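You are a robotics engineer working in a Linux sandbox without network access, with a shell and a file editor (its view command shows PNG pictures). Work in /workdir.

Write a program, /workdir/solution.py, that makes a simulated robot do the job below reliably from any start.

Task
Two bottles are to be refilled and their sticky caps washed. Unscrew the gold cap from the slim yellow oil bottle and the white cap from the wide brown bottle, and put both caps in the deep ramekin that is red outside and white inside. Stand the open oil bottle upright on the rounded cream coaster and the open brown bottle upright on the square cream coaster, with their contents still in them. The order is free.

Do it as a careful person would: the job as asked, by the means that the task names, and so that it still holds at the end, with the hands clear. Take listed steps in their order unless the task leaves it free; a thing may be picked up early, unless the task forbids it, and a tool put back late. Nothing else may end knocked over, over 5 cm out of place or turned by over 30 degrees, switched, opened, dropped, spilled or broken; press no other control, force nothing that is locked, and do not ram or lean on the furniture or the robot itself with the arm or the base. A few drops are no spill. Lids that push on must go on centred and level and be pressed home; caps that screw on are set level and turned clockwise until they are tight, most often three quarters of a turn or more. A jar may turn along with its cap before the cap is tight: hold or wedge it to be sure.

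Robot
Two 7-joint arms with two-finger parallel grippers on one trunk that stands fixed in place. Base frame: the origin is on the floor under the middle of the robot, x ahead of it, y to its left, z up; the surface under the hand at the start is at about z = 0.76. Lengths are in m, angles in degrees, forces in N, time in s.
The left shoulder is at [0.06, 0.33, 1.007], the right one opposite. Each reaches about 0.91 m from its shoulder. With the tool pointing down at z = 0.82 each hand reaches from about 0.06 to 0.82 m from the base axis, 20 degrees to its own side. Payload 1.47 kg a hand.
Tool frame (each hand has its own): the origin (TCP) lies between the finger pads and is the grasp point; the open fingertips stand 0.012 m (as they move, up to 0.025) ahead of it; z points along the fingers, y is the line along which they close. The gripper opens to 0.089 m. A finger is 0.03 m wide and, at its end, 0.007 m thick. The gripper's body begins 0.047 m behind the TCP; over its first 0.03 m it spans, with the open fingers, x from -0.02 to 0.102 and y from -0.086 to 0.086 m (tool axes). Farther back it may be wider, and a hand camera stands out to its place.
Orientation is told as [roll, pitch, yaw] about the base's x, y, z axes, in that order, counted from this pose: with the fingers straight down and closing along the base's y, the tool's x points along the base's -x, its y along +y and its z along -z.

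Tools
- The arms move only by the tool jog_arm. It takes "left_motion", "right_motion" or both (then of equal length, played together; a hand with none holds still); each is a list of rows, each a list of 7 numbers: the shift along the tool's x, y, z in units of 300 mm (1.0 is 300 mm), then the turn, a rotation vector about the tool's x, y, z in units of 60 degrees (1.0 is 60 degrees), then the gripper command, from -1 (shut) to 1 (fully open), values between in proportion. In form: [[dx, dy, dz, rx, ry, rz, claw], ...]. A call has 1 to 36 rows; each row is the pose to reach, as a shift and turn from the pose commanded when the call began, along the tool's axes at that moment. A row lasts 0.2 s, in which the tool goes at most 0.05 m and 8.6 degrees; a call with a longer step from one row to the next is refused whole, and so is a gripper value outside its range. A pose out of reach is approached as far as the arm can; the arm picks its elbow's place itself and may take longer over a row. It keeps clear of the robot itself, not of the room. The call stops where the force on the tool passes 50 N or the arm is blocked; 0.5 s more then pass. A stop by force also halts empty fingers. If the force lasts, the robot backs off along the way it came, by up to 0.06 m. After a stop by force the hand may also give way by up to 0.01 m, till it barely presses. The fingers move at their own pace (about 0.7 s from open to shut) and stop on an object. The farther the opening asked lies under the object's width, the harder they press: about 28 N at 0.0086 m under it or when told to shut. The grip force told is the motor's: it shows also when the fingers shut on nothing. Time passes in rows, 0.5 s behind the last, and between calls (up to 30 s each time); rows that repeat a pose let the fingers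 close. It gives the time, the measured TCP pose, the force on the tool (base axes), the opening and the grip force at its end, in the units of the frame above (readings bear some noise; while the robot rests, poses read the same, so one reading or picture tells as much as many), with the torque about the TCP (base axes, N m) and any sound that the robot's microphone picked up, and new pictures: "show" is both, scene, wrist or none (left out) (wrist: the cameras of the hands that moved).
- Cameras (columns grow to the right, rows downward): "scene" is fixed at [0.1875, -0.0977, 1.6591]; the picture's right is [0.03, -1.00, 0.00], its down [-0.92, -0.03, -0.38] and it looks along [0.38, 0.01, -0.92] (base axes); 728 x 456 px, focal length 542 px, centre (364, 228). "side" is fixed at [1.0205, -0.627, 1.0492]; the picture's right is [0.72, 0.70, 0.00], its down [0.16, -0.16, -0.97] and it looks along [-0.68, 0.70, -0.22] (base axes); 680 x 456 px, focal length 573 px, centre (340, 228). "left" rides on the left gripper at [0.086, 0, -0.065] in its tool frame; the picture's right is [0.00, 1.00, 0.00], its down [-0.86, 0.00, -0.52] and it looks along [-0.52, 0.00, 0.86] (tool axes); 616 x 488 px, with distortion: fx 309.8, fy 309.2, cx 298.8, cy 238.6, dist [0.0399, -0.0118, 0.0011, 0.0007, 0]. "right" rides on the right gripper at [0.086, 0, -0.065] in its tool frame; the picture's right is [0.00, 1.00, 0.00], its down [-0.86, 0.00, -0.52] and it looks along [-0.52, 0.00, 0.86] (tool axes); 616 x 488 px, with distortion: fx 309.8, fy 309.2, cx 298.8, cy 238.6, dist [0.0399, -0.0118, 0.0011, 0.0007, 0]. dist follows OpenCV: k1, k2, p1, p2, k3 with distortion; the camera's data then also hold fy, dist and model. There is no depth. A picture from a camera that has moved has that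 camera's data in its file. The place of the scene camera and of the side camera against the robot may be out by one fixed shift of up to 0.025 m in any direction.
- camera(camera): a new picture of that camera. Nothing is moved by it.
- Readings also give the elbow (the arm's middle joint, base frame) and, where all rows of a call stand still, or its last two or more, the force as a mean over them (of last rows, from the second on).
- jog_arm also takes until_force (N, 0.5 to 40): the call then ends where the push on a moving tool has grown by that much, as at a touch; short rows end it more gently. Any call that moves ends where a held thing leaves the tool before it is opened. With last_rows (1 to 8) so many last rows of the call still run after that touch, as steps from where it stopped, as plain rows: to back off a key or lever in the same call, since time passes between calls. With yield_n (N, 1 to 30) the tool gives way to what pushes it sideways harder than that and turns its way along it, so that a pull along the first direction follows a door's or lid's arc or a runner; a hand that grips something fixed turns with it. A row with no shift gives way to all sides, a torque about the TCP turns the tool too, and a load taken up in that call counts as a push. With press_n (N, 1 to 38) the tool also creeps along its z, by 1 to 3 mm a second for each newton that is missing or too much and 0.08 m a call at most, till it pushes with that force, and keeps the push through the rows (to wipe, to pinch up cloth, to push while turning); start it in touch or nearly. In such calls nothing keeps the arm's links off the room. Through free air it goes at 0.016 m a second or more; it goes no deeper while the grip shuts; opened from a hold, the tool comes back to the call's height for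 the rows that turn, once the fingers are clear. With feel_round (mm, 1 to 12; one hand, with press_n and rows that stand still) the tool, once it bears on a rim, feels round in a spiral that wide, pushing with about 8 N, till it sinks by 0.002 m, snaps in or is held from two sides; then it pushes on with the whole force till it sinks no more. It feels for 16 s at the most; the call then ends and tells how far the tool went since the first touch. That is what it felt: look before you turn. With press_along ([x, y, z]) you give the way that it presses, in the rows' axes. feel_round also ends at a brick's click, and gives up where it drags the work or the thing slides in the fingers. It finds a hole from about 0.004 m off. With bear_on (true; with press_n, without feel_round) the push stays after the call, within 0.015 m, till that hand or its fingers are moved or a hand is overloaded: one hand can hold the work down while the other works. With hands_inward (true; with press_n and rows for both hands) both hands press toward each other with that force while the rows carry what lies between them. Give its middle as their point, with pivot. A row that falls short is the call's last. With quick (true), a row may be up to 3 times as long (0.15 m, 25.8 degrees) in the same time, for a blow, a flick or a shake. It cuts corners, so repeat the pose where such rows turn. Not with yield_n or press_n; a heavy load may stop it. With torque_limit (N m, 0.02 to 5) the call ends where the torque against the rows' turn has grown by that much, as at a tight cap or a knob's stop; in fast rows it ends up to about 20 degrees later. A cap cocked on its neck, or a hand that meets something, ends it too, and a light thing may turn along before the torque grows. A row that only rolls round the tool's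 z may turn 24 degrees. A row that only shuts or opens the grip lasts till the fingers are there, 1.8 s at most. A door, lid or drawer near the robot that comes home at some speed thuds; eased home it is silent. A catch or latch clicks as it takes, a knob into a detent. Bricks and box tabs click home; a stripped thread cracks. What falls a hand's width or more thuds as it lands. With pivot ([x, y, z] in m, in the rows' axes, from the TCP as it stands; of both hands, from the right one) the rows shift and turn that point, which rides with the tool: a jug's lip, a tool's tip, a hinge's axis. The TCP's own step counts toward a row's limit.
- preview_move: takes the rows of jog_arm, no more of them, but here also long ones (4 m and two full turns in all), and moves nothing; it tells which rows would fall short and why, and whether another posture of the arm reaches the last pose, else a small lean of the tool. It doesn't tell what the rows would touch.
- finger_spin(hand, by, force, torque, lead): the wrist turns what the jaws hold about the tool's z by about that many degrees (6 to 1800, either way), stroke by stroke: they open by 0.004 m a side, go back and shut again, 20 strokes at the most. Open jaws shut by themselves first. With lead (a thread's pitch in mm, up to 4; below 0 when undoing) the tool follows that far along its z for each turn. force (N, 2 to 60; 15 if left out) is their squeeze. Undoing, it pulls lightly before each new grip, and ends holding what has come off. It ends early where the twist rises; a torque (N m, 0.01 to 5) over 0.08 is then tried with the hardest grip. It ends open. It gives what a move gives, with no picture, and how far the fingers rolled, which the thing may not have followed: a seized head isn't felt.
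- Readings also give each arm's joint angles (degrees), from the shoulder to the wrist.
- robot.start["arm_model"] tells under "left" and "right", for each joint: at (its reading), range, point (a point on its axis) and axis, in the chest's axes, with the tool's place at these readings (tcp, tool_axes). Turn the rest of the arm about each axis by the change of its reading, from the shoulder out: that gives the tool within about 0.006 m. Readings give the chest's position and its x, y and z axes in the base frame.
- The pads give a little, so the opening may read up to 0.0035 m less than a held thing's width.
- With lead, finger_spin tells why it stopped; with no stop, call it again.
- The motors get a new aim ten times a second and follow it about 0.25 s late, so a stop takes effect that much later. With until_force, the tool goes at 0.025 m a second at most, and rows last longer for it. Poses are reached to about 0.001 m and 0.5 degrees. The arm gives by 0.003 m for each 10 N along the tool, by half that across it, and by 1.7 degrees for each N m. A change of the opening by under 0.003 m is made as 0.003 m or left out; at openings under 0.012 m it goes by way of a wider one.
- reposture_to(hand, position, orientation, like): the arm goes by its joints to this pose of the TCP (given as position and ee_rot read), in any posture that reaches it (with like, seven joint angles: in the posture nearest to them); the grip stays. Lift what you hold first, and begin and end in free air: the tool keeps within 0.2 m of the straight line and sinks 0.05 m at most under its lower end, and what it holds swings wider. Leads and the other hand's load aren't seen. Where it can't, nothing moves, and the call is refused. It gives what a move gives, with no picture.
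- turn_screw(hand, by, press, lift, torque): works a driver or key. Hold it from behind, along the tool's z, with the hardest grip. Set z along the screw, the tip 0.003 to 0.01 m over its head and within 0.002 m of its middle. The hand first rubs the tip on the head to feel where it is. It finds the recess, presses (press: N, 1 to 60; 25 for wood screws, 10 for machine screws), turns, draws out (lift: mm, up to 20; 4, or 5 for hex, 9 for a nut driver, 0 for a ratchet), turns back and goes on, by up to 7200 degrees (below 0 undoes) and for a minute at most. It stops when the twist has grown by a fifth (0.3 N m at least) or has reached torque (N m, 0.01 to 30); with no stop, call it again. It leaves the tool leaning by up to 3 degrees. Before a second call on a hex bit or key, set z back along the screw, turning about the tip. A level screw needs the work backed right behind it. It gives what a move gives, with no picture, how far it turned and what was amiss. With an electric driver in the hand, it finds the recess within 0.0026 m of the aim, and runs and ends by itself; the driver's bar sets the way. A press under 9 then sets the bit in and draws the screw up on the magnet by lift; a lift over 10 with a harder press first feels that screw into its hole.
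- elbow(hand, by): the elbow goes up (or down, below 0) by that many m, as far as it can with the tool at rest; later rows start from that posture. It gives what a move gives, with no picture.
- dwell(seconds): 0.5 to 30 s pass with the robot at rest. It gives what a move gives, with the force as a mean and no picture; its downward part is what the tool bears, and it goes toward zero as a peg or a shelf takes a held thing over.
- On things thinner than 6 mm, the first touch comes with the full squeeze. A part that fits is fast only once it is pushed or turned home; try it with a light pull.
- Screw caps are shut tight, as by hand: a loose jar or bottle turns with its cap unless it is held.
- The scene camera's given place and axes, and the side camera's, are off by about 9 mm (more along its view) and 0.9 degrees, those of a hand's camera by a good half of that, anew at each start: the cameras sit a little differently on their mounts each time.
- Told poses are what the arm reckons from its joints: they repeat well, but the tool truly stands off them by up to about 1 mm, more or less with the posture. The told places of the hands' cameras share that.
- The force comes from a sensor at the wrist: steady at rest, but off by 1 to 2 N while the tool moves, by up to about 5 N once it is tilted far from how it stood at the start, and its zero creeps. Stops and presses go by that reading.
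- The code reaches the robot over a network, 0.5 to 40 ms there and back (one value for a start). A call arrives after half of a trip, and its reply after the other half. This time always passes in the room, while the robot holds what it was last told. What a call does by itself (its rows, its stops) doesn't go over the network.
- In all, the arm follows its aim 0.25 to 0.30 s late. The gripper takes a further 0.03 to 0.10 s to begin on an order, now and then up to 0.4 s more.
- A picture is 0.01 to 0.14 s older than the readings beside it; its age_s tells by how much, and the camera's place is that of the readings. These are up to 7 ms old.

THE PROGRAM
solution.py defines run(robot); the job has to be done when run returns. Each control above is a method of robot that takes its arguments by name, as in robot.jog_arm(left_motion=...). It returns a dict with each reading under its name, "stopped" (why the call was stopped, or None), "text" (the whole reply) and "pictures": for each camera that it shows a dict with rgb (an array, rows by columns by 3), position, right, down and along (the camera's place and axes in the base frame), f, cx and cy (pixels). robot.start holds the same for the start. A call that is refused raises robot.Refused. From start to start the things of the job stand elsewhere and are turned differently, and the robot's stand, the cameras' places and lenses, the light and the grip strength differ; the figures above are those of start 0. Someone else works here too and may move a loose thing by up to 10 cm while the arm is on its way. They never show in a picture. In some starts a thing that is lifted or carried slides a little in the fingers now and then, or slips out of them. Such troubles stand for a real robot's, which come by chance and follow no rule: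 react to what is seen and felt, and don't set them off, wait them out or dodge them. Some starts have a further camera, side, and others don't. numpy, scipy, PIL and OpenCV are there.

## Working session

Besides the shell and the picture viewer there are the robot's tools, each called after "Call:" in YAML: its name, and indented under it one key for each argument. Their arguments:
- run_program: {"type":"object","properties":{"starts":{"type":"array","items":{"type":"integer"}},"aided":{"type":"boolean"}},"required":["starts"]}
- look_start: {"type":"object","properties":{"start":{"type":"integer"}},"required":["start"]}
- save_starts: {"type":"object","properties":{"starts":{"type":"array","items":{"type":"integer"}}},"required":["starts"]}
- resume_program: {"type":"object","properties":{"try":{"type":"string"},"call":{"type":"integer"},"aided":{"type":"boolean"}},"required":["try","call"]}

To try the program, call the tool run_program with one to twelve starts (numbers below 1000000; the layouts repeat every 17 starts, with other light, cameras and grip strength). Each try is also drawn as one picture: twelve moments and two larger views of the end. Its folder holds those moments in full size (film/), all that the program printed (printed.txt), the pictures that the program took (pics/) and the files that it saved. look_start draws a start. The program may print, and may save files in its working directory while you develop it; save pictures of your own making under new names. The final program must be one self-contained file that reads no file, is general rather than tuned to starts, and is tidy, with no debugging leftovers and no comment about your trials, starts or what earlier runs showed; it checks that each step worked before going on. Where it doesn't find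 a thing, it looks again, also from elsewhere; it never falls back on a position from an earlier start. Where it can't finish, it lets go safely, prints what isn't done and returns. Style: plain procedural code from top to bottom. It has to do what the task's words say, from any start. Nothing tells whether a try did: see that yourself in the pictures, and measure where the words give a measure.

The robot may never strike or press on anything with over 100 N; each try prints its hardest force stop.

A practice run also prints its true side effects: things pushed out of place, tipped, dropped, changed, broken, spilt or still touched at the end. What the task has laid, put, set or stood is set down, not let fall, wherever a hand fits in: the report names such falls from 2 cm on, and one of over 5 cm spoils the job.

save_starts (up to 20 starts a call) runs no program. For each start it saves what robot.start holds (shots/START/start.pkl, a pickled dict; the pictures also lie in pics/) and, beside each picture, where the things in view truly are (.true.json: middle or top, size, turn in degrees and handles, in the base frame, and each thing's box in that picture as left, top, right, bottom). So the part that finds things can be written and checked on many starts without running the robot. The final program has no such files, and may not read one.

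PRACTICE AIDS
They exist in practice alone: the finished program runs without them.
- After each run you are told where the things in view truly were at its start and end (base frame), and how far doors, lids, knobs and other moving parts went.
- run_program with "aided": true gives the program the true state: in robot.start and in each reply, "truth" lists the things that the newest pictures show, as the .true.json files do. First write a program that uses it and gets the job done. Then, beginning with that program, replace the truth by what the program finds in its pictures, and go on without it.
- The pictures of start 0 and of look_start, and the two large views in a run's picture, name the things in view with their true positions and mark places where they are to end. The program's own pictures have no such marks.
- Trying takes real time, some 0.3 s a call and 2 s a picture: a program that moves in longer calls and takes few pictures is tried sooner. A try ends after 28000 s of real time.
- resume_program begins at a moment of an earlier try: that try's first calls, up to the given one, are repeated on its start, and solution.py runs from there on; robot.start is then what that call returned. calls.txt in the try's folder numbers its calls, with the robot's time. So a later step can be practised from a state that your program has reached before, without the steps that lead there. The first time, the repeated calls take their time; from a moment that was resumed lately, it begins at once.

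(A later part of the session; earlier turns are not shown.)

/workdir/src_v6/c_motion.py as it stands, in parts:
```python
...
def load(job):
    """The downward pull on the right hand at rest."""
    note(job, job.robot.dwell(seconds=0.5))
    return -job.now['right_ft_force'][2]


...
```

```bash
cd /workdir && for d in runs/023_*; do [ -s $d/printed.txt ] && echo "$d: $(cat $d/printed.txt)"; done; python3 - <<'EOF'
import glob,collections
def seq(d):
    return [(int(l.split()[0]),float(l.split()[1]),l.split()[3]) for l in open(d+'/calls.txt') if l.strip()]
by=collections.defaultdict(list)
for d in sorted(glob.glob('runs/02[123]_*')):
    s=int(d.split('start')[1]); by[s%17].append((s,len(seq(d))))
print(dict(by))
ab={'jog_arm':'j','camera':'C','reposture_to':'R','dwell':'d'}
for a,b in (('runs/021_start103','runs/023_start3418'),('runs/022_start116','runs/023_start6321')):
    A,B=seq(a),seq(b)
    print(''.join(ab[x[2]] for x in A)); print(''.join(ab[x[2]] for x in B))
    i=next(i for i,(x,y) in enumerate(zip(A,B)) if x[2]!=y[2]); print('diverge at',B[i])
EOF
grep -v "jog_arm$\|camera$\|reposture_to$\|dwell$" runs/02[123]_*/calls.txt | head; cat runs/023_start3418/pics/005_right.json | head -c 600; ls runs/023_start3418/pics/*right.png | xargs -n1 basename | tr '\n' ' '; echo; ls runs/023_start6321/pics/*right.png | xargs -n1 basename | tr '\n' ' '
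```

```text
{15: [(100, 231), (8923, 231)], 16: [(101, 230), (32826, 230)], 0: [(102, 203)], 1: [(103, 230), (3418, 241)], 2: [(104, 233)], 3: [(105, 233), (21525, 233)], 4: [(106, 218)], 5: [(107, 230), (5020, 230)], 6: [(108, 231), (7622, 231)], 7: [(109, 216), (10224, 216)], 8: [(110, 231), (55428, 231)], 9: [(111, 217), (2117, 217)], 10: [(112, 216), (4719, 216)], 11: [(113, 217)], 12: [(114, 219), (44127, 217)], 13: [(115, 203)], 14: [(116, 203), (6321, 217)]}
RjRCjCjCjCjCjCjCjRjCjCjjjjjjjjjCjRjCjjjCjdjjjdjjjjjjdjjjjjjdjjjjjjdjjjjRjjjCjdCjjjdjjjjCjRjCjCjCjjjjjCjjjCjjjjCjRjCjCjjjjjjjjjCjRjCjjjCjdjjjdjjjjjjdjjjjjjdjjjjjjdjjjjRjjjCjdCjjjdjjjjCjRjCjCjCjjjjjCjjjCjjjjCjRCjCjCjCjCjCjCjRjCjRjCj
RjRCjCjCjCjCjCjCjRjCjCjjjjjjjjjCjRjCjjjCjdjjjdjjjjjjdjjjjjjdjjjjjjdjjjjRjjjCjdCjjjdjjjjCjRjCjCjCjjjjjCjjjCjjjjCjRjCjCjjjjjjjjjCjRjCjjjCjdjjjdjjjjjjdjjjjjjdjjjjjjdjjjjRjjjCjdCjjjdjjjjCjRjCjCjCjjjjjjCjCjCjjjjjCjjjCjjjjCjRCjCjCjCjCjCjCjRjCjRjCj
diverge at (197, 361.6, 'jog_arm')
RjRCjCjCjCjCjCjCjRjCjCjjjjjCjjjCjjjjCjRjCjjjCjdjjjdjjjjjjdjjjjjjdjjjjjjdjjjjRjjjCjdCjjjdjjjjCjRjCjRjCjCjjjjjCjjjCjjjjjCjRjCjjjCjdjjjdjjjjjjdjjjjjjdjjjjjjdjjjjRjjjCjdCjjjdjjjjCjRjCjRCjCjCjCjCjCjCjRjCjRjCj
RjRCjCjCjCjCjCjCjRjCjCjjjjjCjjjCjjjjCjRjCjjjCjdjjjdjjjjjjdjjjjjjdjjjjjjdjjjjRjjjCjdCjjjdjjjjCjRjCjRjCjCjjjjjjjjjjCjRjCjjjCjdjjjdjjjjjjdjjjjjjdjjjjjjdjjjjRjjjCjdCjjjdjjjjCjRjCjCjCjjjjjCjjjCjjjjCjRCjCjCjCjCjCjCjRjCjRjCj
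diverge at (109, 220.0, 'jog_arm')
{"position": [0.5012, -0.2998, 1.1511], "right": [-0.0021, -1.0, -0.0012], "down": [-0.9435, 0.0016, 0.3315], "along": [-0.3315, 0.0018, -0.9435], "f": 309.8, "cx": 298.8, "cy": 238.6, "fy": 309.2, "dist": [0.0399, -0.0118, 0.0011, 0.0007, 0], "model": "radial", "age_s": 0.031}000_right.png 005_right.png 007_right.png 009_right.png 012_right.png 014_right.png 016_right.png 019_right.png 025_right.png 027_right.png 040_right.png 045_right.png 050_right.png 094_right.png 097_right.png 107_right.png 112_right.png 114_right.png 117_right.png 123_right.png 128_right.png 133_right.png 138_right.png 140_right.png 152_right.png 156_right.png 161_right.png 200_right.png 203_right.png 213_right.png 218_right.png 220_right.png 222_right.png 230_right.png 232_right.png 234_right.png 241_right.png 245_right.png 251_right.png 254_right.png 256_right.png 258_right.png 260_right.png 262_right.png 264_right.png 267_right.png 272_right.png 276_right.png 
000_right.png 005_right.png 007_right.png 009_right.png 012_right.png 014_right.png 017_right.png 019_right.png 024_right.png 027_right.png 034_right.png 039_right.png 045_right.png 050_right.png 055_right.png 099_right.png 102_right.png 113_right.png 117_right.png 122_right.png 124_right.png 137_right.png 142_right.png 147_right.png 187_right.png 190_right.png 200_right.png 204_right.png 206_right.png 208_right.png 215_right.png 219_right.png 225_right.png 228_right.png 230_right.png 232_right.png 234_right.png 236_right.png 238_right.png 240_right.png 245_right.png 249_right.png 
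```

```bash
cd /workdir && sed -n 190,204p runs/023_start3418/calls.txt | tr '\n' ';'; python3 - <<'EOF'
import cv2,numpy as np,json,glob
ims=[]
for n in ('220','222','230','232','234','241'):
    p='/workdir/runs/023_start3418/pics/%s_right'%n
    im=cv2.resize(cv2.imread(p+'.png'),(462,366)); cv2.putText(im,n+' '+str(json.load(open(p+'.json'))['position']),(5,22),0,0.6,(0,255,255),2); ims.append(im)
cv2.imwrite('/workdir/view/a.png',np.vstack([np.hstack(ims[:3]),np.hstack(ims[3:])]))
ims=[]
for d in sorted(glob.glob('/workdir/runs/023_*')):
    f=sorted(glob.glob(d+'/film/*'))[-1]
    im=cv2.imread(f); h,w=im.shape[:2]
    im=cv2.resize(im[int(h*.15):h, int(w*.12):int(w*.72)],(400,354),interpolation=cv2.INTER_AREA)
    cv2.putText(im,d.split('start')[1],(5,25),0,0.8,(0,255,255),2); ims.append(im)
cv2.imwrite('/workdir/view/ends.png',np.vstack([np.hstack(ims[i:i+4]) for i in range(0,len(ims),4)]))
EOF
```

```text
190 350.8 s jog_arm;191 350.9 s camera;192 355.0 s jog_arm;193 356.6 s jog_arm;194 358.0 s jog_arm;195 359.6 s jog_arm;196 360.8 s jog_arm;197 361.6 s jog_arm;198 361.6 s camera;199 363.5 s jog_arm;200 363.5 s camera;201 372.0 s jog_arm;202 372.1 s camera;203 376.2 s jog_arm;204 377.7 s jog_arm;
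```

View /workdir/view/a.png

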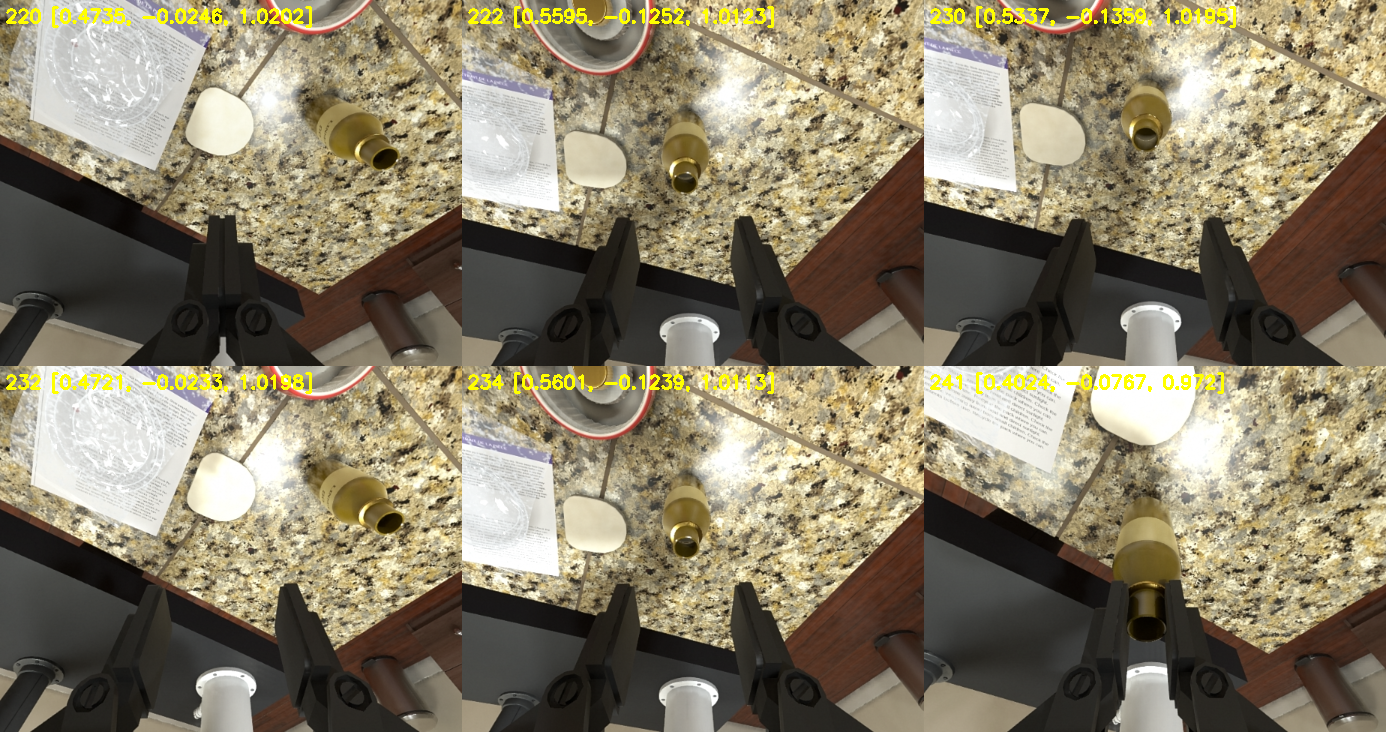

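View /workdir/view/ends.png

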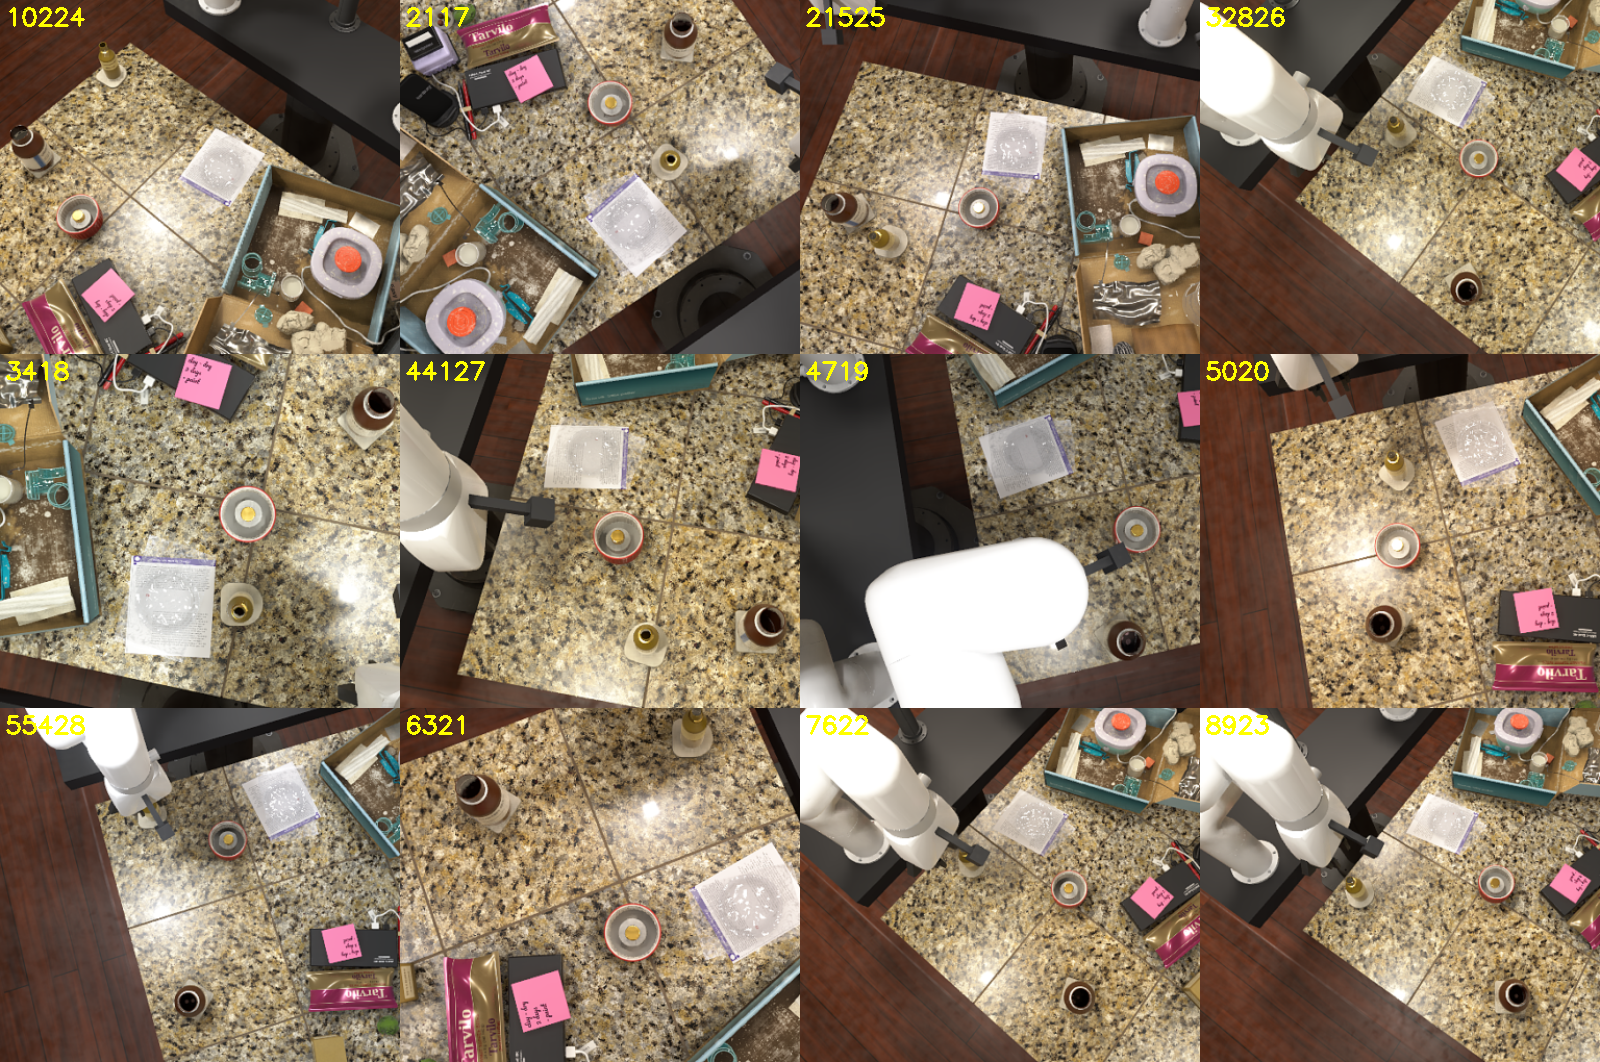

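```bash
cd /workdir && python3 - <<'EOF'
import glob,re
ab={'jog_arm':'j','camera':'C','reposture_to':'R','dwell':'d'}
parts=[('S','RjRCjCjCjCjCjCjC'),('U','jRjCjjjCjdjjjd(jjjjjjd)+jjjjR'),('P','jjj+CjdCjjjdjjjj'),('I','jRCjCjCjCjCjCjCjRjCjRjCj')]
for d in sorted(glob.glob('runs/02[123]_*')):
    s=''.join(ab[l.split()[3]] for l in open(d+'/calls.txt') if l.strip())
    s=re.sub('^'+parts[0][1],'survey ',s); s=re.sub(parts[3][1]+'$',' inspect',s)
    s=re.sub('RjCjjjCjdjjjd(jjjjjjd)+jjjjR',' U ',s); s=re.sub('jjj+CjdCjjjdjjjj',' P ',s)
    s=re.sub('jjjjjCjjjCjjjjj?C',' toCoaster ',s); s=re.sub('j{9,10}C',' toSpot ',s)
    print(d.split('start')[1].rjust(6),s)
EOF
for d in runs/02[123]_*; do cmp -s solution.py $d/solution.py || echo differs $d; done; grep -n "print(\|^import\|^from" solution.py; grep -c "truth\|hooks\|pickle" solution.py
```

```text
   100 survey jRjCjC toSpot j U  P CjRjCjCjC toCoaster jRjCjC toSpot j U  P CjRjCjCjC toCoaster  inspect
   101 survey jRjCjC toSpot j U  P CjRjCjCjC toCoaster jRjCjC toSpot j U  P CjRjCjCjC toCoaster  inspect
   102 survey jRjCjC toCoaster j U  P CjRjCjRjCjC toCoaster j U  P CjRjC inspect
   103 survey jRjCjC toSpot j U  P CjRjCjCjC toCoaster jRjCjC toSpot j U  P CjRjCjCjC toCoaster  inspect
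   104 survey jRjCjC toSpot j U  P CjRjCjCjC toCoaster jRjCjC toCoaster jC toCoaster j U  P CjRjC inspect
   105 survey jRjCjC toSpot j U  P CjRjCjCjC toCoaster jRjCjC toSpot j U  P CjRjCjCjjC toCoaster  inspect
   106 survey jRjCjC toCoaster j U  P CjRjCjRjCjC toSpot j U  P CjRjCjCjjC toCoaster  inspect
   107 survey jRjCjC toSpot j U  P CjRjCjCjC toCoaster jRjCjC toSpot j U  P CjRjCjCjC toCoaster  inspect
   108 survey jRjCjC toSpot j U  P CjRjCjCjC toCoaster jRjCjC toSpot j U  P CjRjCjCjC toCoaster  inspect
   109 survey jRjCjC toSpot j U  P CjRjCjCjC toCoaster jRjCjC toCoaster j U  P CjRjC inspect
   110 survey jRjCjC toSpot j U  P CjRjCjCjC toCoaster jRjCjC toSpot j U  P CjRjCjCjC toCoaster  inspect
   111 survey jRjCjC toCoaster j U  P CjRjCjRjCjC toSpot j U  P CjRjCjCjC toCoaster  inspect
   112 survey jRjCjC toCoaster j U  P CjRjCjRjCjC toSpot j U  P CjRjCjCjC toCoaster  inspect
   113 survey jRjCjC toCoaster j U  P CjRjCjRjCjC toSpot j U  P CjRjCjCjC toCoaster  inspect
   114 survey jRjCjC toSpot j U  P CjRjCjCjCjjC toCoaster jRjCjC toCoaster j U  P CjRjC inspect
   115 survey jRjCjC toCoaster jRjCjjjCjdjjjdjjjjjjdjjjjjjdjjjjjjdjjjjjR P CjRjCjRjCjC toCoaster j U  P CjRjC inspect
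   116 survey jRjCjC toCoaster j U  P CjRjCjRjCjC toCoaster j U  P CjRjC inspect
 10224 survey jRjCjC toSpot j U  P CjRjCjCjC toCoaster jRjCjC toCoaster j U  P CjRjC inspect
  2117 survey jRjCjC toCoaster j U  P CjRjCjRjCjC toSpot j U  P CjRjCjCjC toCoaster  inspect
 21525 survey jRjCjC toSpot j U  P CjRjCjCjC toCoaster jRjCjC toSpot j U  P CjRjCjCjjC toCoaster  inspect
 32826 survey jRjCjC toSpot j U  P CjRjCjCjC toCoaster jRjCjC toSpot j U  P CjRjCjCjC toCoaster  inspect
  3418 survey jRjCjC toSpot j U  P CjRjCjCjC toCoaster jRjCjC toSpot j U  P CjRjCjCjCjjjjjjCjCjC toCoaster  inspect
 44127 survey jRjCjC toSpot j U  P CjRjCjCjC toCoaster jRjCjC toCoaster j U  P CjRjC inspect
  4719 survey jRjCjC toCoaster j U  P CjRjCjRjCjC toSpot j U  P CjRjCjCjC toCoaster  inspect
  5020 survey jRjCjC toSpot j U  P CjRjCjCjC toCoaster jRjCjC toSpot j U  P CjRjCjCjC toCoaster  inspect
 55428 survey jRjCjC toSpot j U  P CjRjCjCjC toCoaster jRjCjC toSpot jRjCjjjCjdjjjdjjjjjjdjjjjjjdjjjjjjjdjjjjR P CjRjCjCjC toCoaster  inspect
  6321 survey jRjCjC toCoaster j U  P CjRjCjRjCjC toSpot j U  P CjRjCjCjC toCoaster  inspect
  7622 survey jRjCjC toSpot j U  P CjRjCjCjC toCoaster jRjCjC toSpot j U  P CjRjCjCjC toCoaster  inspect
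  8923 survey jRjCjC toSpot j U  P CjRjCjCjC toCoaster jRjCjC toSpot j U  P CjRjCjCjC toCoaster  inspect
7:from itertools import combinations
8:from types import SimpleNamespace
10:import cv2
11:import numpy as np
12:from scipy import ndimage
13:from scipy.optimize import least_squares
14:from scipy.spatial.transform import Rotation
1268:        print('Trouble:', trouble)
1309:        print('Giving up:', trouble)
1312:            print('Not done:', complaint)
0
```

```bash
cd /workdir && python3 - <<'EOF'
import cv2,numpy as np,json,glob
d='/workdir/runs/021_start104'
cams=[l.split() for l in open(d+'/calls.txt') if l.split()[3]=='camera']
pics=sorted(glob.glob(d+'/pics/*_right.png'))[1:]
sel=[(c,p) for c,p in zip(cams,pics) if 118<=int(c[0])<=150]
print([(c[0],p[-13:]) for c,p in sel])
ims=[]
for c,p in sel[:8]:
    im=cv2.resize(cv2.imread(p),(400,317)); cv2.putText(im,'call '+c[0],(5,22),0,0.7,(0,255,255),2); ims.append(im)
while len(ims)<8: ims.append(ims[0]*0)
cv2.imwrite('/workdir/view/a.png',np.vstack([np.hstack(ims[:4]),np.hstack(ims[4:])]))
EOF
```

```text
[('123', '148_right.png'), ('127', '152_right.png'), ('132', '158_right.png'), ('134', '160_right.png'), ('140', '167_right.png'), ('144', '171_right.png'), ('149', '177_right.png')]
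```

View /workdir/view/a.png

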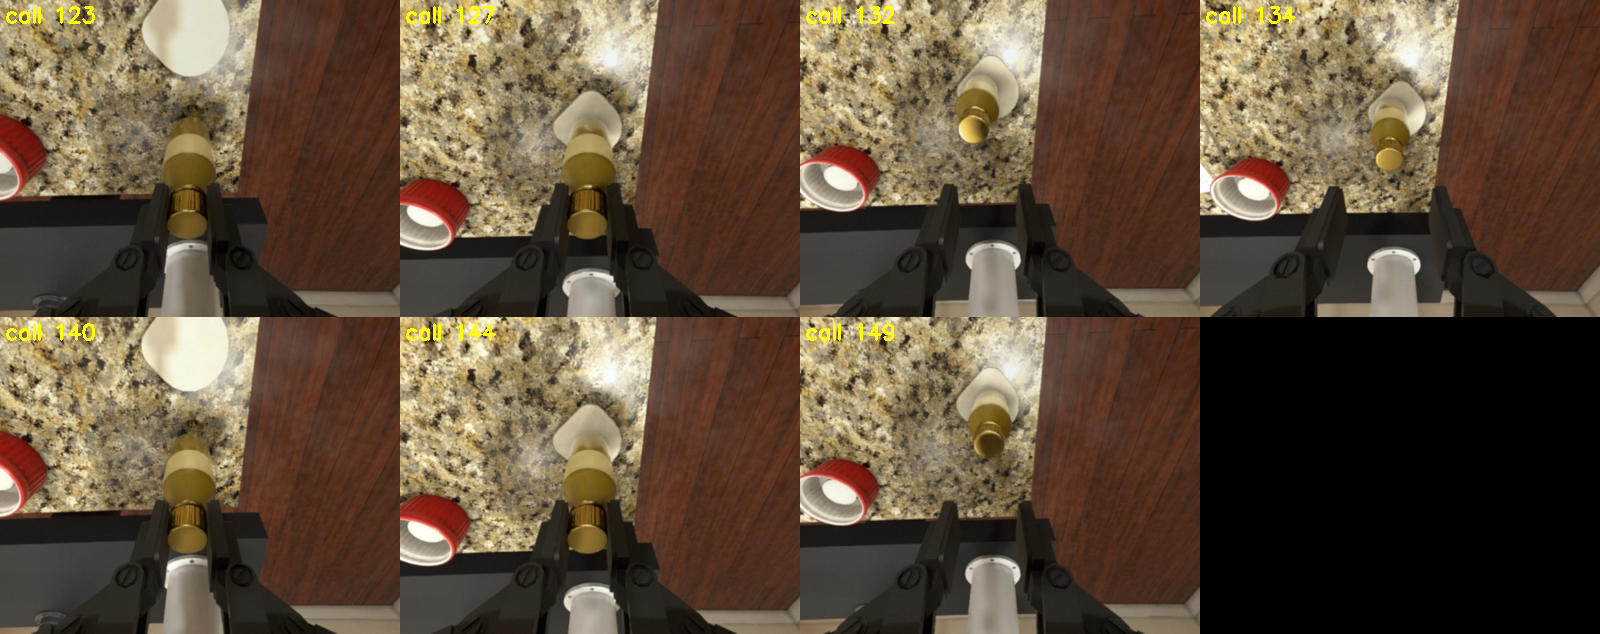

